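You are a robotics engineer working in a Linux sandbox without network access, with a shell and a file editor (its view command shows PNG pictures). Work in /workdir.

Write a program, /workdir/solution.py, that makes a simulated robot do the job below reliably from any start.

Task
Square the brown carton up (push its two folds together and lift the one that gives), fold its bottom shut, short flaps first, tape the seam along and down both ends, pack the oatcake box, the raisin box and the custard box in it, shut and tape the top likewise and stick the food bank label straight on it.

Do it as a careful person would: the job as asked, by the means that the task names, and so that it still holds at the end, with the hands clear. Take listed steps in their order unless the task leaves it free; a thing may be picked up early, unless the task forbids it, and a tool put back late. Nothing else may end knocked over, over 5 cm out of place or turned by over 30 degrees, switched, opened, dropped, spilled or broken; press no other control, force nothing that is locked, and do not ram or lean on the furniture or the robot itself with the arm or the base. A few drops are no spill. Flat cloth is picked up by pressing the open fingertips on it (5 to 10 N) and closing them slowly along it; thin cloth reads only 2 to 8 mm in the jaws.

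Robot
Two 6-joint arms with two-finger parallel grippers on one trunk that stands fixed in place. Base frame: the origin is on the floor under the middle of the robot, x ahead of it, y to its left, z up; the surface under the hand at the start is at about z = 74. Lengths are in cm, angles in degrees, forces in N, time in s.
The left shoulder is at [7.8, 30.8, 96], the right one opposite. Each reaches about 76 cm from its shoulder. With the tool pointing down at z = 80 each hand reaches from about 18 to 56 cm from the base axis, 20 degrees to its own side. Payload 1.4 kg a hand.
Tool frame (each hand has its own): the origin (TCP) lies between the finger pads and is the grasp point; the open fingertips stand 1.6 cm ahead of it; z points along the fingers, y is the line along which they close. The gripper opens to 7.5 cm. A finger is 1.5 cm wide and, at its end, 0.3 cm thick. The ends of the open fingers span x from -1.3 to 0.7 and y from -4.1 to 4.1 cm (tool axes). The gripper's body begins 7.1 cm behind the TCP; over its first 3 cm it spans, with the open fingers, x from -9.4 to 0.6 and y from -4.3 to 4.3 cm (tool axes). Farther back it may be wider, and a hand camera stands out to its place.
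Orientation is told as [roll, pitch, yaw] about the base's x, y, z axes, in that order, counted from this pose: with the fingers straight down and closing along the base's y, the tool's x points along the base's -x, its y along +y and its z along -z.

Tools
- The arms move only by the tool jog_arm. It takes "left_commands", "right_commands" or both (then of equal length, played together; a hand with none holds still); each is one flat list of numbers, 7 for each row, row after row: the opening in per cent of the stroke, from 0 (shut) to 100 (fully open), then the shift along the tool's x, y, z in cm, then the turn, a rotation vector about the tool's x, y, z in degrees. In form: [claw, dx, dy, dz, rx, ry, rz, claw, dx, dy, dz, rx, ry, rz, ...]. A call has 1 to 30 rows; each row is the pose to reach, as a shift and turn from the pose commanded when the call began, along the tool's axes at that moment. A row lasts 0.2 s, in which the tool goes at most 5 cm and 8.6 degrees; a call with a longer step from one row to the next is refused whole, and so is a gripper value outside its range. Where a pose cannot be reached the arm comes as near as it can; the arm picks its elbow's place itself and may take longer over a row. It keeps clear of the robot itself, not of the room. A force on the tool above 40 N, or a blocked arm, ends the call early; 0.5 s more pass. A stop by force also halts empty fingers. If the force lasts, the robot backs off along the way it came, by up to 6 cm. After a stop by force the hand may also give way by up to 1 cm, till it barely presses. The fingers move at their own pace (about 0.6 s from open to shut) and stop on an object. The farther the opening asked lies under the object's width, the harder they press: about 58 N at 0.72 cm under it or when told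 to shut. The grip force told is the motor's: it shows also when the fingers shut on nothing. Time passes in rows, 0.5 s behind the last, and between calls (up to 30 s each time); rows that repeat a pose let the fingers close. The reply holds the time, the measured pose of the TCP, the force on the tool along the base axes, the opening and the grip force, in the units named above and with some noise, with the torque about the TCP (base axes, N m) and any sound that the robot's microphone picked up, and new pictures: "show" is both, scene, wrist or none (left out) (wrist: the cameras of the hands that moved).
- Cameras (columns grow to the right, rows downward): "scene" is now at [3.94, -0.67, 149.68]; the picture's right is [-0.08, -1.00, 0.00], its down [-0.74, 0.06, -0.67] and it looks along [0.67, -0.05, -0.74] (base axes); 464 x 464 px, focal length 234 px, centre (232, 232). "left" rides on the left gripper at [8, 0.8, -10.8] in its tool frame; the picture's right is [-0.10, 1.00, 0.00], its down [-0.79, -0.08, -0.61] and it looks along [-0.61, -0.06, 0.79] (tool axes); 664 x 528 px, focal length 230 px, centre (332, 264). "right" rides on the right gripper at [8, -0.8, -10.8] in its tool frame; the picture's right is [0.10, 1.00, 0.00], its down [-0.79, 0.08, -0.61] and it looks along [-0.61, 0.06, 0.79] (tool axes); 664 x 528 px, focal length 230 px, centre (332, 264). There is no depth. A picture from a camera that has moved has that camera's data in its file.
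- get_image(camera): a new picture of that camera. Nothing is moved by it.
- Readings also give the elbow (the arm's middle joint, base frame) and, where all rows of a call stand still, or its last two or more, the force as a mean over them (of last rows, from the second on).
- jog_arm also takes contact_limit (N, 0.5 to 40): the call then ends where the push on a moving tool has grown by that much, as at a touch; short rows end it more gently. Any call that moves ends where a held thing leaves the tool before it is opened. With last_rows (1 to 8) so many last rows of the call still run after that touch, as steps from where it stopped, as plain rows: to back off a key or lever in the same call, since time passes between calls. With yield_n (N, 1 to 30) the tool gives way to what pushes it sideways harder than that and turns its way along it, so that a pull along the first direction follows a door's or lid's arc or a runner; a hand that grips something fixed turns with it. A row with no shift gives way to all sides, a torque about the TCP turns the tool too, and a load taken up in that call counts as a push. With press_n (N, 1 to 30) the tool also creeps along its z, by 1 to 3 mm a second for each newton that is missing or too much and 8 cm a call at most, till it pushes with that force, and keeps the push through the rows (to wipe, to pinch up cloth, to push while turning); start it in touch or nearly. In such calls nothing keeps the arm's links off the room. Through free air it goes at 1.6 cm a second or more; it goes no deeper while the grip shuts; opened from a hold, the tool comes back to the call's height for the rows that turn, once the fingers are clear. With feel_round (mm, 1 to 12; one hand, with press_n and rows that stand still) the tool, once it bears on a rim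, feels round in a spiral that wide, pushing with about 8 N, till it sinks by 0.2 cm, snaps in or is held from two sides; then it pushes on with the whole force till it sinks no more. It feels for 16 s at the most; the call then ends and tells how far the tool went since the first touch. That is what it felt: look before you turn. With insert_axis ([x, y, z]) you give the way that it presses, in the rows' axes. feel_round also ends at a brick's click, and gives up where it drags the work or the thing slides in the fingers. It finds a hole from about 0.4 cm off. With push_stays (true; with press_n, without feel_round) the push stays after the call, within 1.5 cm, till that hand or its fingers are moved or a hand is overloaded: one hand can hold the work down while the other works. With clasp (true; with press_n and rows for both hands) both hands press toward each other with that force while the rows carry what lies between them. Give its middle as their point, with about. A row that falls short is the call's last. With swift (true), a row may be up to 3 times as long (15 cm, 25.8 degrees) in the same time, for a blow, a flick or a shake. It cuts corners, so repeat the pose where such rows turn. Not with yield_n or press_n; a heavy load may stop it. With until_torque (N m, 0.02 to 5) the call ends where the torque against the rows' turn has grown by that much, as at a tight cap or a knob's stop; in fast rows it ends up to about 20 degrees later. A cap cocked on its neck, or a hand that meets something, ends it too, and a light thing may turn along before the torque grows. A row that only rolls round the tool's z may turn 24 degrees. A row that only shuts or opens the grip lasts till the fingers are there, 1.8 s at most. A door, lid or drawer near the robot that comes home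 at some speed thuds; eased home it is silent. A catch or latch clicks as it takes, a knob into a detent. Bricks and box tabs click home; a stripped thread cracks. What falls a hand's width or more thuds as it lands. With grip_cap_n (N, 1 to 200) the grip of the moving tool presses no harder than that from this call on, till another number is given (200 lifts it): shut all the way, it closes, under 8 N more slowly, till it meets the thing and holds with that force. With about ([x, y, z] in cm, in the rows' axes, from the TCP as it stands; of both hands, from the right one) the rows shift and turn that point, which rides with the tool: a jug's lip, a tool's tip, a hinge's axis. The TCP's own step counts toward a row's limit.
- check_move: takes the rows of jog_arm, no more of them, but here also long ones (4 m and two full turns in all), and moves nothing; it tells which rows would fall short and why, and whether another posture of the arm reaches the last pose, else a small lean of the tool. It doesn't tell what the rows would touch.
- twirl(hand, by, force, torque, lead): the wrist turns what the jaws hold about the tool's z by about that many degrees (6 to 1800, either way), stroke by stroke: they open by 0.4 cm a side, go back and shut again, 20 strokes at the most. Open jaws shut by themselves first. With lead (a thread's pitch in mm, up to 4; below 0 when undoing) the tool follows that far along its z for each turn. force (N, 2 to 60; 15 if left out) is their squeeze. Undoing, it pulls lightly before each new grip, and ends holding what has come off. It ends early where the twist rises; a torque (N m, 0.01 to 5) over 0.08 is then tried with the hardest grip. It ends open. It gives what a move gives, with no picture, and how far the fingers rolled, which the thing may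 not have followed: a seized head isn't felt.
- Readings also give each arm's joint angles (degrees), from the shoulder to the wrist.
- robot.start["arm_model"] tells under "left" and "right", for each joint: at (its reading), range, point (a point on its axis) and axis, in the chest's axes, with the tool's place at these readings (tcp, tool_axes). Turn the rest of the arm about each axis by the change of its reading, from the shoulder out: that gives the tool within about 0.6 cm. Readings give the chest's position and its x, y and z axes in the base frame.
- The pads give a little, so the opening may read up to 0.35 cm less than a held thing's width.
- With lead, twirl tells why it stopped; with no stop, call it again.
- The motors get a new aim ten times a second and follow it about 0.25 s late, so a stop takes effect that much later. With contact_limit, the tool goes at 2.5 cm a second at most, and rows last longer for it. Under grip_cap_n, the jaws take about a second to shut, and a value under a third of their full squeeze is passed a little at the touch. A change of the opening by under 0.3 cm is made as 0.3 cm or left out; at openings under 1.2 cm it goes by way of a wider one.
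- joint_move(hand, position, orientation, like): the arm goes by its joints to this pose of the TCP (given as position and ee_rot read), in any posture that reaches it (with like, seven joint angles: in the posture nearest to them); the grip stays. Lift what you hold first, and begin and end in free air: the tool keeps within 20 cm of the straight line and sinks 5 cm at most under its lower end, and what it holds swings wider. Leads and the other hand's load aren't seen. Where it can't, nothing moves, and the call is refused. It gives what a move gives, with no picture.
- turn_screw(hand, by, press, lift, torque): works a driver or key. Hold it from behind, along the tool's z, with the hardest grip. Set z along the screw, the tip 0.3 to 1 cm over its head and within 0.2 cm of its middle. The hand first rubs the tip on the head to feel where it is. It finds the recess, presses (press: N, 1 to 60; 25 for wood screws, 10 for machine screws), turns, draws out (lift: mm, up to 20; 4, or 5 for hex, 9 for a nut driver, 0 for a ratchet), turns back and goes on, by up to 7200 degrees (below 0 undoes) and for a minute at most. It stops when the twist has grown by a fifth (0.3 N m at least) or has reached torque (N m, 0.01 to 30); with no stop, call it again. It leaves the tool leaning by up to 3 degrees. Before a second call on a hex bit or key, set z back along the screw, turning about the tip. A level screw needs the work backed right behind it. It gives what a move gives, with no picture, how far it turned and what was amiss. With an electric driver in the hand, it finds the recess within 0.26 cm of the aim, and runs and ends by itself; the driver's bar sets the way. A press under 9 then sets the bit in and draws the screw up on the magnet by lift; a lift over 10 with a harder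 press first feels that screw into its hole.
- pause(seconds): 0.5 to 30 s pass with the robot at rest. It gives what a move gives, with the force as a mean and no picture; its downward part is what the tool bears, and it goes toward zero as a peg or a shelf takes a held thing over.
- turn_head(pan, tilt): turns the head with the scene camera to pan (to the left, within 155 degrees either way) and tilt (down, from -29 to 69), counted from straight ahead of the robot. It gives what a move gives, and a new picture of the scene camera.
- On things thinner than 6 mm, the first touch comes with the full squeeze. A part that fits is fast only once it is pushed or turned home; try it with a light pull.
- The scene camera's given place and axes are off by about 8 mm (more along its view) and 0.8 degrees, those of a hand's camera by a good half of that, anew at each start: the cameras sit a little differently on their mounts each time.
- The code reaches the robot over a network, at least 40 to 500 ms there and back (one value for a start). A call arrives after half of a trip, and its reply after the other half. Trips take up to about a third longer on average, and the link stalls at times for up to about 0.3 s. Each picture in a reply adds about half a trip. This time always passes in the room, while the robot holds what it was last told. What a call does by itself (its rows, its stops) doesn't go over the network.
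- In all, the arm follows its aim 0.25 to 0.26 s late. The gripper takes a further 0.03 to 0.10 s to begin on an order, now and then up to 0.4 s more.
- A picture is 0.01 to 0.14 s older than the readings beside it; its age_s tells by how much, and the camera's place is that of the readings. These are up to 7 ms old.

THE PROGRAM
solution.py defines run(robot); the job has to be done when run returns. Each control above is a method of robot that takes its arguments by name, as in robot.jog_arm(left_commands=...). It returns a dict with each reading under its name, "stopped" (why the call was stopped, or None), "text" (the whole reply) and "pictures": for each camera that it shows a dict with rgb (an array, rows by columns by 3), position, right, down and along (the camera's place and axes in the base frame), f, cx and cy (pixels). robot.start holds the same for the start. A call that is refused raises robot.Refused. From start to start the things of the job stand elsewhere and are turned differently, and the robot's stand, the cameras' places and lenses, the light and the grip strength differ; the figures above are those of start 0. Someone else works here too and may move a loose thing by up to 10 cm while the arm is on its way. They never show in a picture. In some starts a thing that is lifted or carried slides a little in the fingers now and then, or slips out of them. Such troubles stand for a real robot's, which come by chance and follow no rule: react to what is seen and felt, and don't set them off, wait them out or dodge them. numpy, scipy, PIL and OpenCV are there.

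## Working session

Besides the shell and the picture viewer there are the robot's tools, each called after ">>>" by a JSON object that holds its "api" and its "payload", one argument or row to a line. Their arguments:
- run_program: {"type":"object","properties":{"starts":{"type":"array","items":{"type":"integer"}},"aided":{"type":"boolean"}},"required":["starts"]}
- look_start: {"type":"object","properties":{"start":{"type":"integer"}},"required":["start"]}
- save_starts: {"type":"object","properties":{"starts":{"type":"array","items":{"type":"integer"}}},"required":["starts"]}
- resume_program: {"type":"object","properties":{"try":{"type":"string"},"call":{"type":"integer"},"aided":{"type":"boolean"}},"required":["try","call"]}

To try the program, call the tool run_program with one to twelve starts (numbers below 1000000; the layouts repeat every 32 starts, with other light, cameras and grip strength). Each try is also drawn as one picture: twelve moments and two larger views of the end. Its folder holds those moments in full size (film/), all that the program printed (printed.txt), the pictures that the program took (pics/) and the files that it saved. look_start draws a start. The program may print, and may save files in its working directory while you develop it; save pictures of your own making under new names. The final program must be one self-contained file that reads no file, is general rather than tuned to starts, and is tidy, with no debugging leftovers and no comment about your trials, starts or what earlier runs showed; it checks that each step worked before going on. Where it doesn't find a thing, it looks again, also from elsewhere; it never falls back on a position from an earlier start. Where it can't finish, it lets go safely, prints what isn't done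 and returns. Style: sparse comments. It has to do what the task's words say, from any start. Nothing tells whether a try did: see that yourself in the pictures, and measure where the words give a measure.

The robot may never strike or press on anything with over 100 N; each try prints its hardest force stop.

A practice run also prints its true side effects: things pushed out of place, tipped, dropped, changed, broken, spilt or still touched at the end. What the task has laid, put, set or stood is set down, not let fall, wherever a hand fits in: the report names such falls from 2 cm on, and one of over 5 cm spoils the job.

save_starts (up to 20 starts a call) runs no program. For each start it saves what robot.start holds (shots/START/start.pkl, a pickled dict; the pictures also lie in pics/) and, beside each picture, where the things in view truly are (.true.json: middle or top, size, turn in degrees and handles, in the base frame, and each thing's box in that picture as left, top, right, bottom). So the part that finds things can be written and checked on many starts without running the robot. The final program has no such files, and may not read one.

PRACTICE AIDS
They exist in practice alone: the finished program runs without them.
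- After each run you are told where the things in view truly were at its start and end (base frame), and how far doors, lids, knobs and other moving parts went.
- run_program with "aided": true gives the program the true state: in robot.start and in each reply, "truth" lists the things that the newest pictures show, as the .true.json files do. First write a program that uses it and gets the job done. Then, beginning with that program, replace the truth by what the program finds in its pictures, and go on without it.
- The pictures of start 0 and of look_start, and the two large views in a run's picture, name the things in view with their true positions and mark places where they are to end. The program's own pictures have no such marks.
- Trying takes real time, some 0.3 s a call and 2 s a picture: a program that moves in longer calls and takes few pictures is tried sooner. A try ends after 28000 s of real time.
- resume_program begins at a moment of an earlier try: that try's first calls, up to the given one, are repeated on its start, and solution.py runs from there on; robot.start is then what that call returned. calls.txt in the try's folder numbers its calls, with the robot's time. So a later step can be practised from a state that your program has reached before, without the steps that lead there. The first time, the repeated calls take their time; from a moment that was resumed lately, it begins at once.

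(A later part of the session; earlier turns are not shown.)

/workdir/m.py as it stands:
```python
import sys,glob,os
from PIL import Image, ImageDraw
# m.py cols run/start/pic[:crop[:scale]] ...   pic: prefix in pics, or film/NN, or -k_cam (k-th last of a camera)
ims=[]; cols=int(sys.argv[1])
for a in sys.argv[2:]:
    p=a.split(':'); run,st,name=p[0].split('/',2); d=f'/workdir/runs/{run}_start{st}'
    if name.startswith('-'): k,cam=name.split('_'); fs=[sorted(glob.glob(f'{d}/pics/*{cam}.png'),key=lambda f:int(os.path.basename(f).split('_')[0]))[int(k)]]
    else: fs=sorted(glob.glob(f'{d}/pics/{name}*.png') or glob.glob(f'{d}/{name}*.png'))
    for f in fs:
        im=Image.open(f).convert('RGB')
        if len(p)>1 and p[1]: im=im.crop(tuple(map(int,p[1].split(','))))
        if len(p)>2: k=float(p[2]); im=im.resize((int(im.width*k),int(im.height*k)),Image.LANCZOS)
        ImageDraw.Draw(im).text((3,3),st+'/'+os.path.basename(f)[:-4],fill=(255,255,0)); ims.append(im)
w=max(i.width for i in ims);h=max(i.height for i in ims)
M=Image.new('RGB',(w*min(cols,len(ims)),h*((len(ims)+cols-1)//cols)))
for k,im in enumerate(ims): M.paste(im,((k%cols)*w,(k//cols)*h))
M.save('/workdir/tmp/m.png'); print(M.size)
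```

```bash
cd /workdir && cat src/bot.py src/poses.py src/dev.py
```

```text
# ---------------------------------------------------------------- motion

HANDS = ('left', 'right')
TCP, TIP = A(0, 0, 0), A(-0.1, 0, 1.6)
CLEAR = 3.0


class Trouble(Exception):
    pass


class Aim:
    """Where the tool point `at` is to be, the tool's axes, the force it exerts and the grip."""

    def __init__(self, p, R, at=TIP, f=(0, 0, 0), grip=None):
        self.p, self.R, self.at, self.f, self.grip = A(*p), R, A(*at), A(*f), grip

    def point(self, at):
        return self.p + self.R @ (at - self.at)

    def but(self, by=(0, 0, 0), **changes):
        aim = Aim(**{**vars(self), **changes})
        aim.p = aim.p + A(*by)
        return aim

    def joints(self, hand):
        return ik(hand, self.point(TCP), self.R)


REST = {hand: Aim((17, 47 * s, 101), lean(55 * s, 8), TCP) for hand, s in SIDE.items()}


class Arm:
    def __init__(self, hand, reading):
        self.hand, self.load, self.held, self.loose, self.way_out = hand, None, None, False, []
        self.grip = 100 if reading[hand + '_grip_width'] > 7 else 0
        self.read(reading)
        self.settle()

    def read(self, reading):
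        hand = self.hand
        self.p, self.R = A(*reading[hand + '_position']), rpy(*reading[hand + '_ee_rot'])
        self.force, self.width = A(*reading[hand + '_force']), reading[hand + '_grip_width']

    def settle(self):
        self.sent = self.p, self.R
        self.aim = Aim(self.p, self.R, TCP, grip=self.grip)
        self.q, self.play, self.trim = self.aim.joints(self.hand)[0], np.zeros(6), np.zeros(6)

    def point(self, at=None):
        return self.p + self.R @ (self.aim.at if at is None else at)

    def command(self, aim):
        """The pose to ask for, so that the soft joints come to rest at the aim."""
        q = aim.joints(self.hand)[0]
        self.play = np.clip(self.play + (q - self.q) / 0.12, -1, 1)
        self.trim = self.trim * np.exp(-norm(q - self.q) / 40)
        self.q, self.aim, self.grip = q, aim, aim.grip
        ask = q + self.play * FRICTION + self.trim + give(self.hand, q, aim.p, aim.f)
        if self.load:
            ask += give(self.hand, q, aim.point(self.load[1]), self.load[0] * Z)
        return fk(self.hand, np.clip(ask, LIMITS[:, 0] + 0.7, LIMITS[:, 1] - 0.7))


def between(hand, a, b, t, swing):
    f = a.f + (b.f - a.f) * t
    if swing:
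        qa, qb = a.joints(hand)[0], b.joints(hand)[0]
        p, R = fk(hand, qa + (qb - qa) * t)
        return Aim(p + R @ b.at, R, b.at, f, b.grip)
    start = a.point(b.at)
    return Aim(start + (b.p - start) * t, a.R @ rotv(logr(a.R.T @ b.R) * t), b.at, f, b.grip)


def span(a, b, step, turn):
    return max(norm(b[0] - a[0]) / step, norm(logr(a[1].T @ b[1])) / turn)


class Body:
    def __init__(self, robot):
        self.robot, self.last = robot, robot.start
        self.arm = {hand: Arm(hand, robot.start) for hand in HANDS}
        self.left, self.right = self.arm['left'], self.arm['right']

    def blocks(self):
        return [Block((60, 0, 64), 0, (90, 200, 10))]

    def take(self, reply):
        self.last = reply
        for arm in self.arm.values():
            arm.read(reply)
        return reply

    def move(self, left=None, right=None, step=4.0, turn=7.5, hold=0, swing=False, **options):
        """Runs the hands through their aims together; False if the robot stopped short."""
        ways = {h: list(w) if isinstance(w, (list, tuple)) else [w]
                for h, w in zip(HANDS, (left, right)) if w is not None}
        rows = {h: [] for h in ways}
        for k in range(max(map(len, ways.values()))):
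            legs, count = {}, 1
            for h, way in ways.items():
                a, b = self.arm[h].aim, way[min(k, len(way) - 1)]
                b = b.but(grip=a.grip) if b.grip is None else b
                poses = [between(h, a, b, t, swing) for t in np.linspace(0, 1, 5 if swing else 2)]
                poses = [(m.point(TCP), m.R) for m in poses]
                length = sum(span(p, q, step, turn) for p, q in zip(poses, poses[1:]))
                legs[h], count = (a, b), max(count, int(np.ceil(max(length, norm(b.f - a.f) / 2.5))))
            for i in range(1, count + 1):
                for h, (a, b) in legs.items():
                    rows[h].append((*self.arm[h].command(between(h, a, b, i / count, swing)), b.grip))
        return self.play({h: r + r[-1:] * hold for h, r in rows.items()}, **options)

    def play(self, rows, **options):
        queue, at = [], {h: self.arm[h].sent for h in rows}
        for row in zip(*rows.values()):
            row = dict(zip(rows, row))
            count = int(max(span(at[h], row[h], 4.9, 8.4) for h in row)) + 1
            for t in np.arange(1, count + 1) / count:
                queue.append({h: (at[h][0] + (p - at[h][0]) * t, at[h][1] @ rotv(logr(at[h][1].T @ R) * t), grip)
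                              for h, (p, R, grip) in row.items()})
            at = row
        for i in range(0, len(queue), 30):
            part, commands = queue[i:i + 30], {}
            for h in rows:
                p, R = self.arm[h].sent
                commands[h + '_commands'] = [float(v) for row in part for v in
                                             (row[h][2], *(R.T @ (row[h][0] - p)), *logr(R.T @ row[h][1]))]
                self.arm[h].sent = part[-1][h][:2]
            try:
                reply = self.take(self.robot.jog_arm(**commands, **options))
            except self.robot.Refused:
                reply = {'stopped': 'refused', 'text': ''}
            lost = re.search(r'row (\d+) \((\w+) hand\): the held thing left', reply['text'])
            if lost and self.arm[lost[2]].loose:
                return self.play_on(queue[i + int(lost[1]) - 1:], **options)
            short = re.findall(r'short by ([\d.]+) cm and ([\d.]+) degrees', reply['text'])
            if reply['stopped'] or any(float(cm) > 1 or float(degrees) > 5 for cm, degrees in short):
                for h in HANDS if reply['stopped'] else rows:
                    self.arm[h].settle()
                return False
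        return True

    def play_on(self, queue, **options):
        """The jaws can't tell whether they hold paper or loose card, so such a stop means nothing."""
        rows = {h: [row.get(h, (*arm.sent, arm.grip)) for row in queue] for h, arm in self.arm.items()}
        for arm in self.arm.values():
            arm.sent = arm.p, arm.R
        return self.play(rows, **options)

    def steady(self, *hands, within=0.15, tries=3):
        """Trims the joints of hands in free air until the readings meet the aims."""
        for _ in range(tries):
            rows = {}
            for h in hands:
                arm = self.arm[h]
                if norm(arm.point(arm.aim.at) - arm.aim.p) > within:
                    error = arm.q - ik(h, arm.p, arm.R)[0]
                    off = np.abs(error) > 0.1
                    arm.trim = arm.trim + np.where(off & (arm.play * error > 0), np.clip(error, -3, 3), 0)
                    arm.play = np.where(off, np.sign(error), arm.play)
                    rows[h] = [(*arm.command(arm.aim), arm.grip)]
            if not rows or not self.play(rows):
                break

    def shape(self, hand, q):
        arm = self.arm[hand]
        s = balls(hand, q, arm.grip * 0.075)
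        if arm.held is None:
            return s
        p, R = fk(hand, q)
        return np.vstack([s, np.column_stack([p + arm.held[:, :3] @ R.T, arm.held[:, 3]])])

    def leeway(self, q, hands):
        s = {h: self.shape(h, q[h]) for h in HANDS}
        moving = np.vstack([s[h] for h in hands])
        return min(apart(*s.values()) - 1, off_plate(moving) + 1, *(b.gap(moving) for b in self.blocks()))

    def routes(self, start, goal):
        def raised(q, by, hands):
            return {h: q[h] + A(0, -by, 0, 0, 0, 0) * (h in hands) for h in HANDS}

        both = [h for h in HANDS if goal[h] is not start[h]]
        rest = {h: REST[h].joints(h)[0] if h in both else start[h] for h in HANDS}
        stops = [[]] + [[{**start, h: goal[h]}] for h in both if len(both) == 2] + [[rest], [rest, {**goal, 'left': rest['left']}]]
        for middle in stops:
            for up, down in ((0, 0), (0, 10), (10, 0), (10, 10), (10, 22), (22, 10), (22, 22), (35, 35)):
                way = [start, *middle, goal]
                path = [start]
                for a, b in zip(way, way[1:]):
                    hands = [h for h in HANDS if a[h] is not b[h]]
                    path += [raised(a, up, hands)] * (up > 0) + [raised(b, down, hands)] * (down > 0) + [b]
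                yield path

    def travel(self, left=None, right=None, **options):
        """Swings the hands to their aims on a way that keeps clear of everything known."""
        aims = {h: aim for h, aim in zip(HANDS, (left, right)) if aim is not None}
        for h, aim in aims.items():
            self.arm[h].grip = max(self.arm[h].grip, aim.grip or 0)
        start = {h: self.arm[h].q for h in HANDS}
        goal = {**start, **{h: aim.joints(h)[0] for h, aim in aims.items()}}
        ends = [(q, min(self.leeway(q, aims), CLEAR) - 0.4) for q in (start, goal)]
        best = -np.inf, None
        for path in self.routes(start, goal):
            worst = 0
            for a, b in zip(path, path[1:]):
                count = int(max(np.abs(a[h] - b[h]).max() for h in aims) / 4) + 2
                for t in np.arange(1, count + 1) / count:
                    q = {h: a[h] + (b[h] - a[h]) * t for h in HANDS}
                    need = min(CLEAR, *(gap + 0.04 * max(norm(q[h] - end[h]) for h in aims) for end, gap in ends))
                    worst = min(worst, self.leeway(q, aims) - need)
                    if worst < best[0]:
                        break
            if worst > best[0]:
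                best = worst, path
            if worst == 0:
                break
        if best[0] < -2:
            raise Trouble('no free way for the arms')
        ways = {h: [Aim(*fk(h, q[h]), TCP, grip=aim.grip) for q in best[1][1:-1]] + [aim] for h, aim in aims.items()}
        if not self.move(**ways, swing=True, **options):
            raise Trouble('an arm was stopped on its way')

    def rest(self, *hands):
        away = [h for h in hands or HANDS if norm(self.arm[h].q - REST[h].joints(h)[0]) > 1]
        if away:
            self.travel(**{h: REST[h] for h in away})
        for h in away:
            self.align(self.arm[h])

    def align(self, arm):
        """Gives the robot a whole pose again if the rows, which are relative, have drifted off it."""
        if span(arm.sent, (arm.p, arm.R), 1.2, 2.5) > 1:
            note(self, 'align', arm.hand, arm.sent[0] - arm.p, logr(arm.sent[1].T @ arm.R))
            try:
                self.take(self.robot.joint_move(hand=arm.hand, position=arm.sent[0].tolist(), orientation=to_rpy(arm.sent[1]).tolist(),
                                                like=np.insert(arm.q, 2, 0).tolist()))
            except self.robot.Refused:
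                arm.settle()
            note(self, 'align', arm.hand, arm.sent[0] - arm.p, logr(arm.sent[1].T @ arm.R))


# ---------------------------------------------------------------- the things, and the hands' poses on them

TABLE = 74.0
LONG, WIDE, WALL, FLAP = 11.2, 7.7, 10.1, 7.5
FLAT, TUBE, LYING = A(25.2, 37.4, 1.3), A(25.2, 22.8, 15.8), A(17.9, 22.8, 15.8)
UPTURNED, UPRIGHT = 17.7, 10.6
LONG_STEPS = 12, 18, 24, 30, 36, 43, 50, 58, 66, 74, 82, 90
BOXES = {'oatcake box': A(13, 5.6, 4), 'raisin box': A(10, 5.4, 3.6), 'custard box': A(11, 5.5, 4.2)}
LABEL, FEEDER = A(11.4, 7.6, 7.5), A(11.8, 12, 7.5)
HOLDS = {'oatcake box': (-1, -10), 'raisin box': (0, -10), 'custard box': (-2.2, 0)}
GUN_GRIP = frame(A(cos(60), 0, -sin(60)), A(1, 0, 1))
HEAD = {'pan': 0, 'tilt': 69}
LOOKOUT = {hand: Aim((30, 36 * s, 108), lean(-35 * s, 12), TCP, grip=100) for hand, s in SIDE.items()}
HANDLE, HUB, ROLLER = A(2.3, 0, -0.8), A(12.8, 2.7, 0), A(23.4, -3.4, 0)
GUN_BALLS = np.array([[-4, 0, 0, 2.2], [0, 0, 0, 2.2], [4, 0, 0, 2.2], [*HUB, 5.6], [18, -1, 0, 3.5], [*ROLLER, 2]])


class Gun(Block):
    """The tape gun lying on its side, told by the middle of its handle."""

    def __init__(self, foot, yaw, size=(0, 0, 0)):
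        super().__init__(foot, yaw, size)

    def rim(self):
        return np.array([[*self.at(x, y, 2.9), r] for x, y, _, r in GUN_BALLS])

    def gap(self, s):
        return apart(self.rim(), s)


def eased(hand, aim):
    """The aim with the tool leant outward just as far as the arm needs."""
    axis = unit(np.cross(aim.p - A(6, 30 * SIDE[hand], 0), Z))
    leant = (aim.but(R=rotv(axis * tilt) @ aim.R) for tilt in range(0, 46, 3))
    return next((a for a in leant if a.joints(hand)[1] > 3), aim)


def box_aim(box, grasp, up=0, grip=None):
    """grasp: how far the jaws sit from the middle, and their pitch, side lean and turn on the box."""
    shift, pitch, side, turn = grasp
    W = box.W @ rotv(Z * turn)
    R = W @ rpy(side, pitch, 0)
    tcp = W @ A(shift, -side / 60, box.size[2] - 0.4 - abs(side) / 40)
    return Aim(box.at(z=up), R, -R.T @ tcp, grip=grip)


def pack_grasps(name):
    return [(*HOLDS[name], 0, turn) for turn in (0, 180)]


def pack_way(carton, size, count):
    """The jaws' way down between the standing flaps, for the first, second or third box."""
    z = size[2] + 0.3
    if count == 2:
        return [eased('left', Aim(carton.at(-3.2, -2, z + up), carton.W @ DOWN, TCP)) for up in (20, 15, 11, 6.5, 3.7)]
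    x, tilt = ((-3, 8), (3.6, -13))[count]
    way = [(0, 1.5, 25, 0), (0, 1.5, 15, 0), (0, 1.5, 9.2, 0), (0.8, -1.1, 9.2, 0), (0.9, -1.2, 7.2, 2), (1, -2.2, z + 1.8, 10), (1, -2.3, z + 0.4, 10)]
    return [eased('left', Aim(carton.at(x * k, y, h), carton.W @ rotv(Y * tilt * k) @ lean(-90, pitch), TCP)) for k, y, h, pitch in way]


def off_body(hand, aims, margin):
    """The first of the aims that keeps so far from the robot's base plate, or else the last."""
    def gap(aim):
        q = aim.joints(hand)[0]
        return off_plate(balls(hand, q + give(hand, q, aim.p, aim.f), (aim.grip or 0) * 0.075))

    return next((aim for aim in aims if gap(aim) > margin), aims[-1])


def drag_aim(flat, hand, z, f=(0, 0, 0)):
    R = lean(-40, 25) if hand == 'left' else lean(15, 15)
    aim = eased(hand, Aim(flat.at(-2, 14 * SIDE[hand], z), R, f=(0, 0, -6), grip=0))
    return off_body(hand, [aim.but(R=rotv(Y * tilt) @ aim.R) for tilt in range(0, 21, 2)], 2.5).but(f=f)


def pin_aims(flat):
    """The left fingertip on the lower layer's near edge: as it feels its way, and as it holds, leant clear of the rising walls."""
    def aim(x, f, pitch, side=28, roll=100):
        R = rotv(-Y * pitch) @ rotv(-X * side) @ lean(0, 0, -roll)
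        return Aim(flat.at(x - 12.6, 6.3), flat.W @ R, f=flat.W @ A(*f), grip=0)

    holds = [aim(1, (3, 0, -19), *way) for way in ((31,), (29,), (28, 30, 95), (28, 32, 90))]
    return off_body('left', [aim(-1.6, (0, 0, -11), pitch) for pitch in range(26, 8, -2)], 0.9), off_body('left', holds, 0.8)


def raise_aim(flat, floor, angle, out=0, f=0):
    """The right hand's lower finger under the fold that gives, with its wall raised to an angle."""
    up, r = np.interp(angle, [0, 20, 60, 90], [0, 0.8, 1.6, 0]), np.interp(angle, [60, 90], [15, 13.4])
    inward = A(0, sin(angle), cos(angle))
    p = A(np.interp(angle, [45, 100], [-9, 1.5]), -3.75 - r * cos(angle), floor + r * sin(angle))
    p -= inward * (0.35 + out) if angle > 60 else Y * out
    forward = np.interp(flat.at(-10, -18.7)[0], [28, 38], [-8, 22])
    R = rotv(X * np.interp(angle, [0, 30, 80, 140], [48, 45, 25, 20])) @ lean(0, np.interp(angle, [30, 100], [forward, 2]))
    return Aim(flat.at(*p), flat.W @ R, TIP - A(0, 3.8, up), flat.W @ (Y if angle < 90 else inward) * f, 100)


def upend_aim(lying, angle, pitch=None, depth=2.5, up=0.5, grip=0):
    """The right jaws round the upper near flap, with the carton tipped over its far edge by an angle."""
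    length = lying.size[0]
    R = rotv(Y * (pitch or np.clip(angle, 27, 84))) @ frame(A(cos(30), sin(30), 0), A(sin(30), -cos(30), 0))
    return Aim(lying.at(length / 2, 0, up) + lying.W @ rotv(Y * angle) @ A(depth - length, -1.5, 15.4), lying.W @ R, TCP, grip=grip)


def flap_axes(carton, hand, long, angle):
    """A folding flap's outward normal, and the way from its crease to its edge."""
    out = carton.W @ (-X if long else Y) * SIDE[hand]
    return np.array([out * cos(angle) + Z * sin(angle), Z * cos(angle) - out * sin(angle)])


def flap_aim(carton, hinge, hand, long, angle, out=0, push=0, down=0):
    s, axes = SIDE[hand], flap_axes(carton, hand, long, angle)
    if long:
        way = np.interp(carton.foot[0] + carton.yaw * 0.3 + hinge * 0.4, [47, 53], [91, 73])
        out += (s < 0) * 2.3 * cos(way) * max(1 - angle / 45, 0)
        p = carton.at(-s * WIDE, 2 * s - 1 - (hinge == UPRIGHT), hinge) + A(0.5 + out, np.interp(angle, [30, 90], [6, 5.5])) @ axes
        tilt = np.interp(carton.foot[0], [36, 39], [54, 60]) if hinge == UPTURNED else np.interp(angle, [30, 58, 90], [54, 50, 34])
        R, at = lean(0, tilt) if s > 0 else lean(way, 57), TIP
    else:
        p = carton.at(0, s * LONG, hinge - 0.4) + A(0.3 + out, 5.9) @ axes
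        R, at = lean(-s * 90, np.interp(angle, [0, 45, 90, 135, 152], [18, 22, 30, 28, 18])), TIP - X * np.interp(angle, [20, 60], [0.7, 0])
    return Aim(p, carton.W @ R, at, -push * axes[0] - Z * down, 100 * (s > 0 or not long))


def hold_aim(carton, hinge, z, f=0, brace=0):
    return Aim(carton.at(0, 8.3, hinge + z), carton.W @ lean(-90, 34), f=carton.W @ A(0, -brace, -f), grip=100)


def swivel_aim(gun, turn, up=0, grip=None):
    return eased('right', Aim(gun.at(2, 0, 2.9 + up), gun.W @ lean(turn, 0), TCP, grip=grip))


def gun_aim(gun, up=0, grip=100):
    return Aim(gun.at(*HANDLE) + Z * (2.9 + up), gun.W @ GUN_GRIP, TCP, grip=grip)


def roller_aim(carton, hinge, roller, x, y, z, fy=0, fz=0):
    R = np.column_stack([-Z, -Y, -X]) @ GUN_GRIP
    return Aim(carton.at(x, y, hinge + z), carton.W @ R, roller, carton.W @ A(0, fy, fz), 0)


def inspect_aim(carton, hinge):
    return eased('right', Aim(carton.at(0, -LONG - 11, hinge + 3), carton.W @ lean(90, 55), TCP, grip=100))


def clasp_aim(centre, way, reach, hand, tilt, out=0, f=0, lead=0):
    """A shut fingertip on the wall whose normal heads `way` (the left hand's), or on the one opposite."""
    outward = SIDE[hand] * A(cos(way), sin(way), 0)
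    p = centre + outward * (reach + 0.4 + out) + np.cross(Z, outward) * lead
    return eased(hand, Aim(p, lean(-SIDE[hand] * 74, tilt), f=-outward * f, grip=0))


def shove_aim(carton, hand, way, out=0):
    """A shut fingertip by the end of the near wall (way 1) or the far one (way -1)."""
    s, finger = SIDE[hand], 2.4 if carton.size[2] > 12 else 1.3
    return eased(hand, Aim(carton.at(-way * (WIDE + finger + out), s * 8.3, 7.5), carton.W @ lean(-s * (90 - 6 * way), 52), grip=0))


def topple_aim(carton, edge, hand, angle, out=0, f=0):
    """A shut fingertip as a pivot on an end wall, with the carton tipped over its far edge by an angle."""
    s, k = SIDE[hand], np.interp(angle, [0, 40], [0, 1])
    W = rotv(Z * carton.yaw * (1 - k))
    p = carton.at(WIDE) * (1 - k) + edge * k + W @ rotv(Y * angle) @ A(-12.3, s * (LONG + 0.4 + out), 12)
    return Aim(p, W @ rotv(-Y * 12) @ rotv(-X * 42 * s) @ DOWN, f=-W @ Y * s * f, grip=0)


def label_aim(label, hand, depth, up=0, grip=40, tilt=68):
    return Aim(label.at(depth - 5.7, 0, 7.5 + up), label.W @ lean(0, tilt, 90 * SIDE[hand]), grip=grip)


def stick_aim(place, hand, tilt, back, up, grip=0):
    s = SIDE[hand]
    return Aim(place.at(0, s * (3.8 + back), up), place.W @ lean(-90 * s, tilt, 90 * s), grip=grip)


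def rub_aim(place, hand, x, y, up, f=0):
    s = SIDE[hand]
    return Aim(place.at(x, s * y, up), place.W @ lean(-90 * s, 40), f=-Z * f, grip=0)


def spacing(a, b):
    return min(a.gap(b.rim()), b.gap(a.rim()))


def blend(a, b, t, period=180):
    return type(a)(a.foot + (b.foot - a.foot) * t, a.yaw + wrap(b.yaw - a.yaw, period) * t, a.size)

import pickle, base64, sys, time
np.set_printoptions(precision=1, suppress=True, linewidth=200)
DRY = False; MOUNT27 = {'left': A(-0.16, 0.27, -0.78, 0, 0, 0), 'right': A(-0.44, -0.14, 0.09, 0, 0, 0)}; WHITE27 = {'left': A(175.4, 164.3, 152.7), 'right': A(200.3, 181.6, 166.)}
KNOWN = ('t:', 'left_', 'right_', 'chest', 'head', 'left joints', 'right joints', 'stops so far')
PTS = {'brown carton': (0, -7.7, 0), 'brown carton left wall': (11.2, 0, 0), 'brown carton right wall': (-11.2, 0, 0), 'brown carton back wall': (0, 7.7, 0)}
def flapstr(T): return ' '.join(''.join(w[0] for w in n.split()[2:]) + f"={t['now']:.0f}" for n, t in sorted(T.items()) if 'now' in t and abs(t['now']) > 1.5 and abs(t['now'] - 90) > 0.7 and n.split()[2:] not in (['back', 'wall'], ['right', 'wall']))
FULL = open('full.txt', 'w'); _print = print
def out(s, loud=True):
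    s = s.replace('  ', ' ').replace('[ ', '['); FULL.write(s + '\n'); FULL.flush()
    if loud: _print(s)
def print(*a): out(' '.join(map(str, a)))
def note(b, tag, *more):
    T = {t['name']: t for t in b.last.get('truth', [])}
    if tag == 'survey': more = [f"{k[:3]}{v.foot[:2]}{v.yaw:.0f}" for k, v in b.things.items() if k != 'carton']
    if tag == 'carton': c = b.things['carton']; more = [c.foot[:2], round(c.yaw, 1), f"h{c.size[2]:.1f} a{c.angle:.0f} fit{c.fit:.2f}"]
    s = f"[{tag} t{b.last['t']:.0f}] " + ' '.join(f"{m[:3]}{T[m]['centre']} y{T[m]['yaw']:.0f} t{T[m]['tilt']}" if isinstance(m, str) and m in T else f'{m:.2f}' if isinstance(m, float) else str(m) for m in more)
    for h, a in b.arm.items():
        if norm(a.aim.p - REST[h].p) > 1: s += f" {h[0].upper()}e{a.point(a.aim.at) - a.aim.p}"
    out(s + ' ' + flapstr(T), tag in LOUD)
LOUD = ()
_take = Body.take
def take(s, reply):
    for l in reply['text'].split('\n'):
        if l and not l.startswith(KNOWN): out(f"   ! t{reply['t']:.0f} " + l[:200], 'heard' not in l or 'thud' in l)
    return _take(s, reply)
Body.take = take
_standing = standing
def standing(*a): f = _standing(*a); f.key = a; return f
def plain(v):
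    if isinstance(v, Form): return {'__form': getattr(v, 'key', None) or next(k for k in ('FLAT_FORM', 'TUBE_FORM', 'LYING_FORM') if globals()[k] is v)}
    if isinstance(v, dict): return {k: plain(x) for k, x in v.items()}
    if isinstance(v, (list, tuple)): return type(v)(plain(x) for x in v)
    if type(v).__name__ in globals() and hasattr(v, '__dict__'): return {'__class': type(v).__name__, **plain({k: x for k, x in vars(v).items() if k not in ('sight', 'robot', 'last', 'left', 'right') and not k.startswith('_')})}
    return v
def build(v):
        if '__form' in v: k = v['__form']; return globals()[k] if isinstance(k, str) else standing(*(k + k[-1:] if len(k) == 3 else k))
        d = {k: build(x) for k, x in v.items() if k != '__class'}
        if '__class' in v:
            o = object.__new__(globals()[v['__class']]); o.__dict__.update(d); return o
        return d
    if isinstance(v, (list, tuple)): return type(v)(build(x) for x in v)
    return v
def checkpoint(b, tag):
    if not DRY: pickle.dump((b.last['t'], plain(b), {k: v for k, v in b.last.items() if k != 'pictures'}), open(f'ck_{tag}.pkl', 'wb'))
def restore(robot):
    b = object.__new__(Job); b.robot = robot
    vars(b).update(vars(build(pickle.loads(base64.b64decode(RESUME))[1])))
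    b.left, b.right = b.arm['left'], b.arm['right']
    if not isinstance(b.mount, dict): b.mount = {'scene': b.mount, **MOUNT27}; b.white = WHITE27
    for a in b.arm.values(): vars(a).setdefault('loose', False)
    vars(b).setdefault('holder', None); vars(b).setdefault('limp', STAGE in TAGS[:5])
    b.take(b.robot.start); b.look(); return b
```

>>> {"api": "resume_program", "payload": {
  "try": "119_start22",
  "call": 459,
  "aided": true
}}

```text
start 22: the program ran to its end; ended at 1055 s after 87 calls; force stops 0; side effects: none; picture: runs/120_start22/film.png
truly, at the start (base frame, cm): brown carton middle [47.8, -13.4, 74.2], turned -80.0 degrees; oatcake box middle [30.9, 8.1, 76.0], turned -90.0 degrees; brown carton inside top [43.4, -14.2, 81.8], turned -80.0 degrees; raisin box middle [39.5, 11.1, 75.8], turned -74.0 degrees; custard box middle [50.5, 16.2, 76.1], turned 100.0 degrees; food bank label middle [60.3, 7.9, 81.5], turned -98.0 degrees; brown carton front bottom flap middle [39.1, -14.9, 74.2], turned to 0.0 degrees (shut 90.0, open 0.0); brown carton left bottom flap middle [38.9, -11.4, 74.8], turned to 0.0 degrees (shut 90.0, open 0.0); brown carton back bottom flap middle [41.7, -29.7, 75.1], turned to 0.0 degrees (shut 90.0, open 0.0); brown carton left wall middle [47.2, -9.9, 74.8], turned to 2.0 degrees (shut 90.0, open 0.0); brown carton back wall middle [50.4, -28.2, 75.1], turned to 178.0 degrees (shut 90.0, open 0.0); brown carton left top flap middle [55.6, -8.5, 74.8], turned to 0.0 degrees (shut 90.0, open 0.0); brown carton front top flap middle [56.6, -11.9, 74.2], turned to 0.0 degrees (shut 90.0, open 0.0); brown carton back top flap middle [59.2, -26.6, 75.1], turned to 0.0 degrees (shut 90.0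, open 0.0); label feeder middle [62.9, 7.6, 77.7], turned -98.0 degrees; red tape gun middle [48.8, -49.7, 76.9], turned 3.0 degrees
truly, at the end (base frame, cm): brown carton middle [46.0, -1.0, 86.6], turned 93.0 degrees; oatcake box middle [32.3, 31.6, 76.0], turned -1.0 degrees; raisin box middle [36.5, 43.4, 75.8], turned -91.0 degrees; custard box middle [27.5, 42.7, 76.1], turned 88.0 degrees; food bank label middle [61.5, 7.8, 81.5], turned -98.0 degrees; red tape gun middle [48.0, -50.1, 76.9], turned 26.0 degrees; brown carton left wall middle [38.9, -12.3, 86.6], turned to 87.4 degrees (shut 90.0, open 0.0)
truly, parts that move: brown carton front bottom flap turns from 90 (shut) to 0 (open) degrees: 0 at the start, -2.6 to 90.4 on the way, 90.3 at the end; brown carton left bottom flap turns from 90 (shut) to 0 (open) degrees: 0 at the start, 0 to 158.1 on the way, 93.5 at the end; brown carton back bottom flap turns from 90 (shut) to 0 (open) degrees: 0 at the start, -7.8 to 90.5 on the way, 90.5 at the end; brown carton left wall turns from 90 (shut) to 0 (open) degrees: 2 at the start, 2 to 135 on the way, 87.4 at the end; brown carton back wall turns from 90 (shut) to 0 (open) degrees: 178 at the start, 45 to 178 on the way, 92.6 at the end; brown carton left top flap turns from 90 (shut) to 0 (open) degrees: 0 at the start, -0.1 to 0 on the way, -0 at the end; brown carton front top flap turns from 90 (shut) to 0 (open) degrees: 0 at the start, -5.3 to 4.4 on the way, -0.9 at the end; brown carton back top flap turns from 90 (shut) to 0 (open) degrees: 0 at the start, -0.1 to 16.7 on the way, 6.6 at the end
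[roller t984] [-2. -0.9 0. ] Le[-0.5 0.2 -0.4] Re[-0.  0.1 -0.1] btf=7 ftf=-2 lbf=94 lw=87
seg [38.8 -8.8 93.2] F [-1.7 -4.1 -2.6] T [0.08, -0.1, 0.05] dq [0.2 1.2 0.3 2.1 -0.6 -0.3] q [38.1 -4.5 88.8 41.8 122.2 22. ] give [0.2 2.3 2.3 7.8 -0.2 -3.3] [0. -1.4 -1.5 -5.6 -0.  2.2] [1. 1. -1. 1. 1. 1.] [-0.  0.1 0.1 0.1 0.1 -0.1] 2.18
seg [38.8 -6.9 93.2] F [-2.3 -5.6 -4.5] T [0.1, -0.09, 0.04] dq [0.4 1.2 0.1 2.1 -0.3 -0.1] q [40.8 -1.5 85.6 43.1 124.2 23.9] give [0.2 2.3 2.2 7.2 -0.7 -2.6] [0. -1.4 -1.4 -5.2 0.3 1.8] [1. 1. -1. 1. 1. 1.] [-0.  0.  0.1 0.1 0.1 -0.1] 2.18
seg [38.6 -4.9 93.2] F [0.5 -0.9 1.4] T [0.12, -0.08, 0.01] dq [0.4 1.2 0.2 1.7 -0.3 -0.2] q [43.6  1.8 81.9 44.9 126.4 26.1] give [0.2 2.3 2.1 6.5 -1.2 -1.9] [0. -1.4 -1.4 -4.8 0.7 1.3] [1. 1. -1. 1. 1. 1.] [-0.  0.  0.1 0.1 0. -0.1] 2.18
seg [38.5 -2.9 93.2] F [-2.3 -4. -2.3] T [0.17, -0.06, 0.05] dq [0.4 1.2 0.2 1.5 -0.1 -0.1] q [46.  5.3 77.7 46.9 128.  27.9] give [0.2 2.3 2.  5.8 -1.8 -1.1] [0. -1.4 -1.3 -4.3 1.  0.8] [1. 1. -1. 1. 1. 1.] [-0.  0.  0.  0.1 0. -0.1] 2.18
seg [38.5 -0.9 93.1] F [-2.2 -3.9 -2. ] T [0.12, -0.05, 0.03] dq [0.2 1.4 -0.4 1.8 -0.5 -0.2] q [48.5  8.9 73.6 48.6 130.1 29.9] give [0.2 2.3 1.9 5. -2.3 -0.4] [0. -1.4 -1.2 -3.9 1.3 0.4] [1. 1. -1. 1. 1. 1.] [-0.  0.  0.  0.1 0. -0.1] 2.18
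seg [38.5 1. 93.1] F [-1.5 -5.6 -2.2] T [0.19, -0.07, 0.07] dq [0.3 1.2 -0.1 1.4 -0.4 -0.1] q [50.5 13.2 67.9 51.4 131.6 31.7] give [0.2 2.3 1.8 4.2 -2.8 0.4] [0. -1.4 -1.2 -3.4 1.7 -0.1] [1. 1. -1. 1. 1. 1.] [-0.  0.  0.  0.1 0. -0.1] 2.18
[taped t1050] 0.60 5.40 lw=87
tape_end: the tape does not cover the seam and the end
TROUBLE tape2 the tape does not cover the seam and the end 1050.0
END tape2 1050.0
```

```bash
cd /workdir && cat tmp/tapes.py; python3 tmp/tapes.py 119; grep -n "roll\|heard\|seg\|taped" runs/120_start22/full.txt | cut -c1-150
```

```text
import re,glob,sys,os
for d in sorted(sum((glob.glob(f'/workdir/runs/{r}_*') for r in sys.argv[1:]),[])):
    o=None
    for l in open(d+'/full.txt'):
        if l.startswith('[gunup'): g=re.search(r'y(-?\d+) t(\d+)',l); g=g and g[2]
        if l.startswith('[held'): held=' '.join(re.findall(r'[bf][bt]f=[78]\d|lw=\d+',l))
        if l.startswith('[roller'): o=os.path.basename(d).replace('_start','/')+' '+re.match(r'\[roller (t\d+\] (\[.*?\]|False))',l)[1].replace(' 0. ]',']'); R=[]; snd=''
        elif o and l.startswith('[roll '): R.append([float(v) for v in re.search(r'\[([^\[\]]*)\] Le',l)[1].split()]); snd+='.'
        elif o and 'heard' in l: snd+=''.join(w[0].upper() for w in l.split('heard:')[1].replace(',',' ').split())
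        elif o and l.startswith('[gundown'): snd+='|'
        elif o and l.startswith('[taped'):
            if len(R)>4: print(o,'wall',R[1][1],R[3][1],R[4][1],'ride',R[-2][2],R[-1][2],snd,held,'=>',*l.split()[2:4])
            o=None
119/1 t429] [0.6 -0.3] wall -12.7 -11.8 -11.9 ride 1.5 1.7 ....R.R....R..RRR.S| fbf=87 lw=89 => 1.00 5.60
119/1 t594] [1.4 -0.5] wall -12.9 -12.0 -12.0 ride 1.4 1.6 ....R....R..RRR.S| lw=89 => 1.00 5.60
119/1 t998] [1.1 -0.6] wall -13.0 -12.1 -12.1 ride 1.1 1.3 ..R..SRR.....R.R.RR.S| ftf=87 lw=89 => 1.00 5.40
119/1 t1159] [1.8 -0.5] wall -13.0 -12.2 -12.2 ride 1.2 1.4 ..R..SRR.....R..RRR.S| lw=89 => 1.00 5.40
119/12 t479] [-2.4 -0.9] wall -12.0 -11.0 -11.0 ride 3.0 3.0 ..............R..S.|R bbf=79 lw=87 => 0.00 0.00
119/17 t475] [-2.1 -1.7] wall -12.4 -11.4 -11.4 ride 1.8 1.7 ....R......R..RR.RRS| fbf=86 lw=87 => 1.00 5.60
119/17 t630] [-0.5 -1.8] wall -12.5 -11.8 -11.7 ride 1.8 1.8 ....R.....R..RR.S| lw=87 => 1.00 5.80
119/17 t990] [-0.6 -1.7] wall -12.1 -11.4 -11.4 ride 1.7 1.6 ..R..SR.....R..RRR.S| ftf=85 lw=87 => 1.00 6.80
119/17 t1278] [-1.2 -1.7] wall -12.1 -11.4 -11.4 ride 1.7 1.7 ..R..RSR.....R..S.| lw=87 => 0.40 6.80
119/17 t1364] [-1.8 -1.8] wall -12.2 -11.4 -11.5 ride 1.5 1.4 ..R..SRR...R.R..RRR.RS| lw=87 => 1.00 6.80
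119/2 t399] [0.1 -0.2] wall -12.9 -12.1 -12.1 ride 1.5 1.8 ....R.......R..RRR.S| bbf=84 lw=87 => 1.00 6.00
119/2 t553] [0.3 -0.3] wall -13.1 -12.2 -12.3 ride 1.5 1.8 ....R...R...RR.S| lw=88 => 1.00 5.80
119/2 t901] [0.4 -0.3] wall -12.8 -11.9 -12.0 ride 1.1 1.3 ..R..SRR....R..RRR.S| btf=84 lw=87 => 1.00 5.80
119/2 t1065] [0.2 -0.3] wall -12.8 -12.1 -12.1 ride 1.2 1.5 ..R..SRR.....R..RRR.S| btf=89 lw=87 => 1.00 5.80
119/20 t412] [1.4 1.] wall -13.5 -12.4 -12.4 ride 0.5 0.7 ....R....R..RRR.S| bbf=87 lw=88 => 1.00 6.00
119/20 t569] [1.8 1.] wall -13.4 -12.4 -12.4 ride 0.5 0.7 ....R..R..R..RRR.S| lw=88 => 1.00 6.00
119/20 t933] [1.3 1.] wall -13.1 -12.1 -12.1 ride 0.3 0.5 ..RSR..R....R..RRR.S| btf=86 lw=88 => 1.00 5.80
119/20 t1105] [1.8 0.9] wall -13.5 -12.4 -12.5 ride 0.1 0.3 ..RSR..R..R....RRR.S| lw=88 => 1.00 6.20
119/22 t812] [-2. -1.1] wall -12.7 -11.7 -11.7 ride 1.6 1.5 ....R.......R..RRR.S| bbf=83 lw=87 => 1.00 5.40
119/22 t985] [-1.8 -1.1] wall -12.8 -11.8 -11.8 ride 1.6 1.5 ....R.....R..RS.| lw=87 => 0.65 5.40
119/22 t1124] [-2.1 -1.1] wall -12.3 -11.5 -11.5 ride 1.6 1.5 ....R.....R..RS.| lw=87 => 0.60 5.20
119/22 t1219] [-1.8 -1.4] wall -12.6 -11.9 -11.9 ride 1.4 0.9 ....R....R.R.R.S.| lw=87 => 0.55 5.40
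119/25 t493] [-1.2 0.3] wall -12.7 -11.7 -11.7 ride 2.0 2.0 ....R.......R..SR.S| bbf=86 lw=87 => 0.00 6.00
119/25 t604] [-1.  0.3] wall -12.4 -11.5 -11.5 ride 1.9 2.0 ....R....R..RRR.S| lw=88 => 1.00 6.00
119/25 t783] [-1.3 0.3] wall -12.5 -11.5 -11.5 ride 2.0 2.0 ....R..R...R..RRR.S| lw=88 => 1.00 6.00
119/25 t1218] [-1.  0.1] wall -12.3 -11.4 -11.3 ride 1.7 1.7 ..R..RSR.....R..RRR.S| btf=86 lw=88 => 1.00 5.60
119/25 t1420] [-1.1 0.1] wall -12.5 -11.6 -11.5 ride 1.5 1.6 ..R..SRR....R..RRR.S| lw=87 => 1.00 5.60
119/26 t616] [-0.2 -0.8] wall -13.3 -12.4 -12.3 ride 0.8 0.9 ....R.....R..RRR.S| fbf=85 lw=87 => 1.00 6.00
119/26 t776] [-0.9 -0.5] wall -12.9 -11.9 -11.7 ride 1.0 1.1 ....RR...R....RRR.S| lw=87 => 1.00 5.80
119/26 t1300] [-0.1 -0.8] wall -13.2 -12.1 -12.1 ride 0.5 0.6 ..RSR..R......R..RRR.S| ftf=82 lw=87 => 1.00 6.80
119/26 t1463] [-0.6 -0.8] wall -13.2 -12.3 -12.3 ride 0.4 0.5 ..R.SR.R.....R..RRR.S| lw=87 => 1.00 6.80
119/30 t397] [-0.9 -1.4] wall -13.0 -12.1 -12.2 ride 1.1 1.1 ....R.......R..RRR.S| bbf=81 lw=88 => 1.00 5.80
119/30 t549] [-1.2 -1.4] wall -13.0 -12.2 -12.3 ride 1.1 1.1 ....R..R..R.R..RRR.S| lw=88 => 1.00 5.80
119/9 t429] [0.1 1.2] wall -12.9 -12.2 -12.2 ride 1.5 1.6 ....R........R..RRR.S| bbf=81 lw=87 => 1.00 5.80
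119/9 t600] [-0.6 1.5] wall -12.7 -11.8 -11.8 ride 1.5 1.6 ....R.....R..RRR.S| lw=88 => 1.00 5.80
119/9 t1005] [-0.5 1.5] wall -12.5 -11.8 -11.8 ride 1.1 1.2 ..R..SRR.....R..RRR.S| btf=83 lw=87 => 1.00 5.80
119/9 t1184] [-0.7 1.6] wall -12.6 -11.7 -11.7 ride 1.3 1.4 ..R..SR.R....R..RRR.S| lw=87 => 1.00 5.60
24:[roller t984] [-2. -0.9 0. ] Le[-0.5 0.2 -0.4] Re[-0.  0.1 -0.1] btf=7 ftf=-2 lbf=94 lw=87
25:[roll t987] -14.70 -6.50 0 0 [0.1 -14.1 -6.3] Le[-0.6 0.3 -0.5] Re[0.1 0.6 0.2] btf=8 ftf=-2 lbf=94 lw=87
26:[roll t992] -10.90 -6.50 0 0 [-0.2 -12.6 -7. ] Le[-0.6 0.3 -0.5] Re[-0.1 -1.7 -0.5] btf=8 ftf=-2 lbf=94 lw=87
27:[roll t994] -12.60 -6.50 6.50 0 [-0.1 -11.7 -6.5] Le[-0.6 0. -0.4] Re[-0.1 0.9 -0. ] btf=8 ftf=-2 lbf=94 lw=88
28:[roll t995] -11.70 -6.50 6.50 0 [-0.2 -11.7 -6.6] Le[-0.6 0. -0.4] Re[-0.1 0.1 -0.1] btf=8 ftf=-2 lbf=94 lw=88
29:  ! t998 heard: rip
30:[roll t998] -11.70 -0.60 6.50 0 [-0.2 -11.6 -0.9] Le[-0.6 0. -0.4] Re[-0.2 0.1 -0.3] btf=8 ftf=-2 lbf=94 lw=88
31:[roll t999] -12.60 0.20 2.50 0 [0.3 -12.  0.3] Le[-0.6 0.2 -0.5] Re[0.4 0.5 0.2] btf=8 ftf=-2 lbf=94 lw=88
32:[roll t1000] -12.60 0.80 2.50 0 [0.8 -10.  1.8] Le[-0.6 0.2 -0.5] Re[0.8 2.6 1.1] btf=8 ftf=-2 lbf=94 lw=87
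33:[roll t1002] -9.80 1.50 0 -2 [0.1 -9.1 1.6] Le[-0.6 0.3 -0.5] Re[0.1 0.6 0.1] btf=8 ftf=-2 lbf=94 lw=87
34:  ! t1003 heard: rip
35:[roll t1003] -10.20 1.50 0 -7.50 [0.1 -9.5 1.5] Le[-0.6 0.2 -0.5] Re[0.1 0.6 -0. ] btf=8 ftf=-2 lbf=94 lw=87
36:[roll t1004] -10.20 1.40 0 -7.50 [0.1 -9.5 1.5] Le[-0.6 0.2 -0.5] Re[0.1 0.7 0.1] btf=8 ftf=-2 lbf=94 lw=87
37:seg [38.8 -8.8 93.2] F [-1.7 -4.1 -2.6] T [0.08, -0.1, 0.05] dq [0.2 1.2 0.3 2.1 -0.6 -0.3] q [38.1 -4.5 88.8 41.8 122.2 22. ] give [0.2 2.3 2.3 7.
38:seg [38.8 -6.9 93.2] F [-2.3 -5.6 -4.5] T [0.1, -0.09, 0.04] dq [0.4 1.2 0.1 2.1 -0.3 -0.1] q [40.8 -1.5 85.6 43.1 124.2 23.9] give [0.2 2.3 2.2 7.
39:seg [38.6 -4.9 93.2] F [0.5 -0.9 1.4] T [0.12, -0.08, 0.01] dq [0.4 1.2 0.2 1.7 -0.3 -0.2] q [43.6  1.8 81.9 44.9 126.4 26.1] give [0.2 2.3 2.1 6.5
40:seg [38.5 -2.9 93.2] F [-2.3 -4. -2.3] T [0.17, -0.06, 0.05] dq [0.4 1.2 0.2 1.5 -0.1 -0.1] q [46.  5.3 77.7 46.9 128.  27.9] give [0.2 2.3 2.  5.8
41:seg [38.5 -0.9 93.1] F [-2.2 -3.9 -2. ] T [0.12, -0.05, 0.03] dq [0.2 1.4 -0.4 1.8 -0.5 -0.2] q [48.5  8.9 73.6 48.6 130.1 29.9] give [0.2 2.3 1.9 
42:  ! t1013 heard: snap
43:seg [38.5 1. 93.1] F [-1.5 -5.6 -2.2] T [0.19, -0.07, 0.07] dq [0.3 1.2 -0.1 1.4 -0.4 -0.1] q [50.5 13.2 67.9 51.4 131.6 31.7] give [0.2 2.3 1.8 4.
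44:[roll t1013] 1.80 1.70 0.90 -7.50 [-0.3 2.2 1.4] Le[-0.6 0.2 -0.5] Re[-0.3 0.4 -0.3] btf=8 ftf=-2 lbf=94 lw=87
48:[taped t1050] 0.60 5.40 lw=87
```

```bash
cd /workdir && cat src/kin.py; ls runs/120_start22/pics runs/120_start22/film
```

```text
import re
from itertools import combinations, permutations, product, zip_longest

import cv2
import numpy as np
from scipy.optimize import least_squares
from scipy.spatial.transform import Rotation as Rot

X, Y, Z = np.eye(3)
DOWN = np.diag([-1.0, 1.0, -1.0])


def A(*v):
    return np.array(v, float)


def norm(v):
    return float(np.linalg.norm(v))


def unit(v):
    return np.asarray(v, float) / norm(v)


def sin(a):
    return np.sin(np.radians(a))


def cos(a):
    return np.cos(np.radians(a))


def wrap(a, period=360):
    return (a + period / 2) % period - period / 2


def heading(v):
    return float(np.degrees(np.arctan2(v[1], v[0])))


def rotv(v):
    return cv2.Rodrigues(np.radians(np.asarray(v, float)))[0]


def logr(R):
    return Rot.from_matrix(R).as_rotvec(degrees=True)


def rpy(r, p, y):
    return rotv(Z * y) @ rotv(Y * p) @ rotv(X * r) @ DOWN


def to_rpy(R):
    return Rot.from_matrix(R @ DOWN).as_euler('xyz', degrees=True)


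def frame(z, x):
    z = unit(z)
    x = unit(x - z * np.dot(x, z))
    return np.column_stack([x, np.cross(z, x), z])


def lean(way, tilt, roll=0):
    """Fingers tilted from straight down toward a heading, then rolled."""
    return rotv(Z * way) @ rotv(-Y * tilt) @ rotv(Z * roll) @ DOWN


# ---------------------------------------------------------------- arm model

SIDE = {'left': 1, 'right': -1}
UPPER, FORE, BEND, WRIST, HAND, CRANK = 26.4, 25.22, 13.76, 7.4, 16.55, 4.45
LIMITS = np.array([[-148, 173], [-88, 118], [28, 175], [-88, 88], [2, 178], [-118, 118]], float)
STIFFNESS = A(80, 80, 80, 10, 10, 10)
FRICTION = A(0.33, 0.52, 0.55, 0.6, 0.52, 0.35)


def ik(hand, p, R):
    """Joint angles for a TCP pose, and their least distance from a limit."""
    s, z = SIDE[hand], R[:, 2]
    w = p - CRANK * R[:, 0] - HAND * z - A(6, 30 * s, 96)
    az = np.arctan2(w[1], w[0])
    e, n = A(np.cos(az), np.sin(az), 0), A(-np.sin(az), np.cos(az), 0)
    side = np.arcsin(np.clip(z @ n, -1, 1))
    pitch = (np.arctan2(z @ e, z[2]) + 0.5) % (2 * np.pi) - 0.5
    r = np.hypot(w[0], w[1]) - 2 - WRIST * np.sin(pitch)
    v = w[2] - WRIST * np.cos(pitch)
    elbow = np.arccos(np.clip((r * r + v * v - UPPER ** 2 - FORE ** 2) / (2 * UPPER * FORE), -1, 1))
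    shoulder = np.arctan2(r, v) - np.arctan2(FORE * np.sin(elbow), UPPER + FORE * np.cos(elbow))
    x0 = np.cos(pitch) * e - np.sin(pitch) * Z
    roll = np.arctan2(R[:, 0] @ np.cross(z, x0), R[:, 0] @ x0)
    q = np.degrees([-s * az, shoulder, elbow, pitch - shoulder - elbow, s * side, -s * roll])
    q += [0, 0, BEND, -BEND, 90, 0]
    return q, min(*(q - LIMITS[:, 0]), *(LIMITS[:, 1] - q), 3 * (UPPER + FORE - 0.4 - np.hypot(r, v)))


def chain(hand, q):
    """TCP pose, and a point and the axis of each joint."""
    s = SIDE[hand]
    e, n = A(cos(q[0]), -s * sin(q[0]), 0), A(s * sin(q[0]), cos(q[0]), 0)
    pitch, side, roll = q[1] + q[2] + q[3], s * (q[4] - 90), -s * q[5]
    p0 = A(6, 30 * s, 96)
    p1 = p0 + 2 * e
    p2 = p1 + UPPER * (sin(q[1]) * e + cos(q[1]) * Z)
    p3 = p2 + FORE * (sin(q[1] + q[2] - BEND) * e + cos(q[1] + q[2] - BEND) * Z)
    d = sin(pitch) * e + cos(pitch) * Z
    p4 = p3 + WRIST * d
    z, x0 = cos(side) * d + sin(side) * n, cos(pitch) * e - sin(pitch) * Z
    x = cos(roll) * x0 + sin(roll) * np.cross(z, x0)
    R = np.column_stack([x, np.cross(z, x), z])
    return p4 + CRANK * x + HAND * z, R, np.array([p0, p1, p2, p3, p4, p4]), np.array([-s * Z, n, n, n, -s * x0, -s * z])


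def fk(hand, q):
    return chain(hand, q)[:2]


def give(hand, q, point, force):
    """Degrees by which the joints must be aimed further to exert a force at a point."""
    points, axes = chain(hand, q)[2:]
    return np.degrees(np.cross(axes, point - points) @ force / 100 / STIFFNESS)



# ---------------------------------------------------------------- arm shape

PLATE = A(16, 87)
FINGER = np.array([[-0.3, 0.1, 1.0, 0.6], [-0.6, 0.3, -0.6, 0.9], [-0.6, 0.6, -2.6, 1.2], [-2.6, 0.6, -2.6, 1.1],
                   [-1, 1, -5, 1.7], [-4.2, 1, -5, 1.7]])
PALM = np.array([[x, y, -7.4, 1.6] for x in (-0.9, -4.4, -7.9) for y in (-2.8, 0, 2.8)]
                + [[-4.4, 0, -11.5, 3], [-4.4, 0, -16.5, 3.2], [1.5, 0, -12.2, 0.9], [5, 0, -12, 0.9], [8.5, 0, -11.6, 1.9]])


def balls(hand, q, width=0):
    """The hand and forearm as spheres (x, y, z, radius); the fingers come first."""
    p, R, joints, axes = chain(hand, q)
    finger = FINGER + [0, width / 2, 0, 0]
    tool = np.vstack([finger, finger * [1, -1, 1, 1], PALM])
    arm = [[*(joints[4] + SIDE[hand] * axes[4] * 6.5), 3.8], [*joints[3], 3.8]]
    arm += [[*(joints[2] + (joints[3] - joints[2]) * t), 3.5] for t in (0, 0.3, 0.55, 0.8)]
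    return np.vstack([np.column_stack([p + tool[:, :3] @ R.T, tool[:, 3]]), arm])


def off_plate(s):
    d = s[:, [0, 2]] - PLATE
    return (np.linalg.norm(np.maximum(d, 0), axis=1) + np.minimum(d.max(1), 0) - s[:, 3]).min()


def apart(a, b):
    return (np.linalg.norm(a[:, None, :3] - b[None, :, :3], axis=2) - a[:, None, 3] - b[None, :, 3]).min()


class Block:
    """An upright cuboid: the middle of its underside, its turn and its size."""

    def __init__(self, foot, yaw, size):
        self.foot, self.yaw, self.size, self.W = A(*foot), yaw, A(*size), rotv(Z * yaw)

    def at(self, x=0, y=0, z=0):
        return self.foot + self.W @ A(x, y, z)

    def corners(self):
        return np.array([self.at(*(self.size * (x, y, z))) for z in (0, 1)
                         for x, y in ((0.5, 0.5), (0.5, -0.5), (-0.5, -0.5), (-0.5, 0.5))])

    def rim(self):
        """Points round the lower edge, as spheres of no size."""
        c = self.corners()[:4] + Z
        points = np.vstack([np.linspace(a, b, int(norm(b - a) / 2) + 2) for a, b in zip(c, np.roll(c, 1, 0))])
        return np.column_stack([points, np.zeros(len(points))])

    def gap(self, s):
        d = np.abs((s[:, :3] - self.at(z=self.size[2] / 2)) @ self.W) - self.size / 2
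        return (np.linalg.norm(np.maximum(d, 0), axis=1) + np.minimum(d.max(1), 0) - s[:, 3]).min()
runs/120_start22/film:
00_0s.png
01_49s.png
02_99s.png
03_186s.png
04_289s.png
05_448s.png
06_655s.png
07_811s.png
08_878s.png
09_930s.png
10_1043s.png
11_1055s.png

runs/120_start22/pics:
515_scene.json
515_scene.png
516_scene.json
516_scene.png
517_scene.json
517_scene.png
519_scene.json
519_scene.png
526_scene.json
526_scene.png
528_scene.json
528_scene.png
537_scene.json
537_scene.png
539_scene.json
539_scene.png
548_scene.json
548_scene.png
550_scene.json
550_scene.png
557_right.json
557_right.png
567_scene.json
567_scene.png
598_right.json
598_right.png
600_scene.json
600_scene.png
601_scene.json
601_scene.png
602_scene.json
602_scene.png
```

```bash
cd /workdir && python3 m.py 2 120/22/567:130,60,400,330:3 120/22/600:130,60,400,330:3 120/22/598 120/22/film/10
```

```text
(1620, 1620)
```

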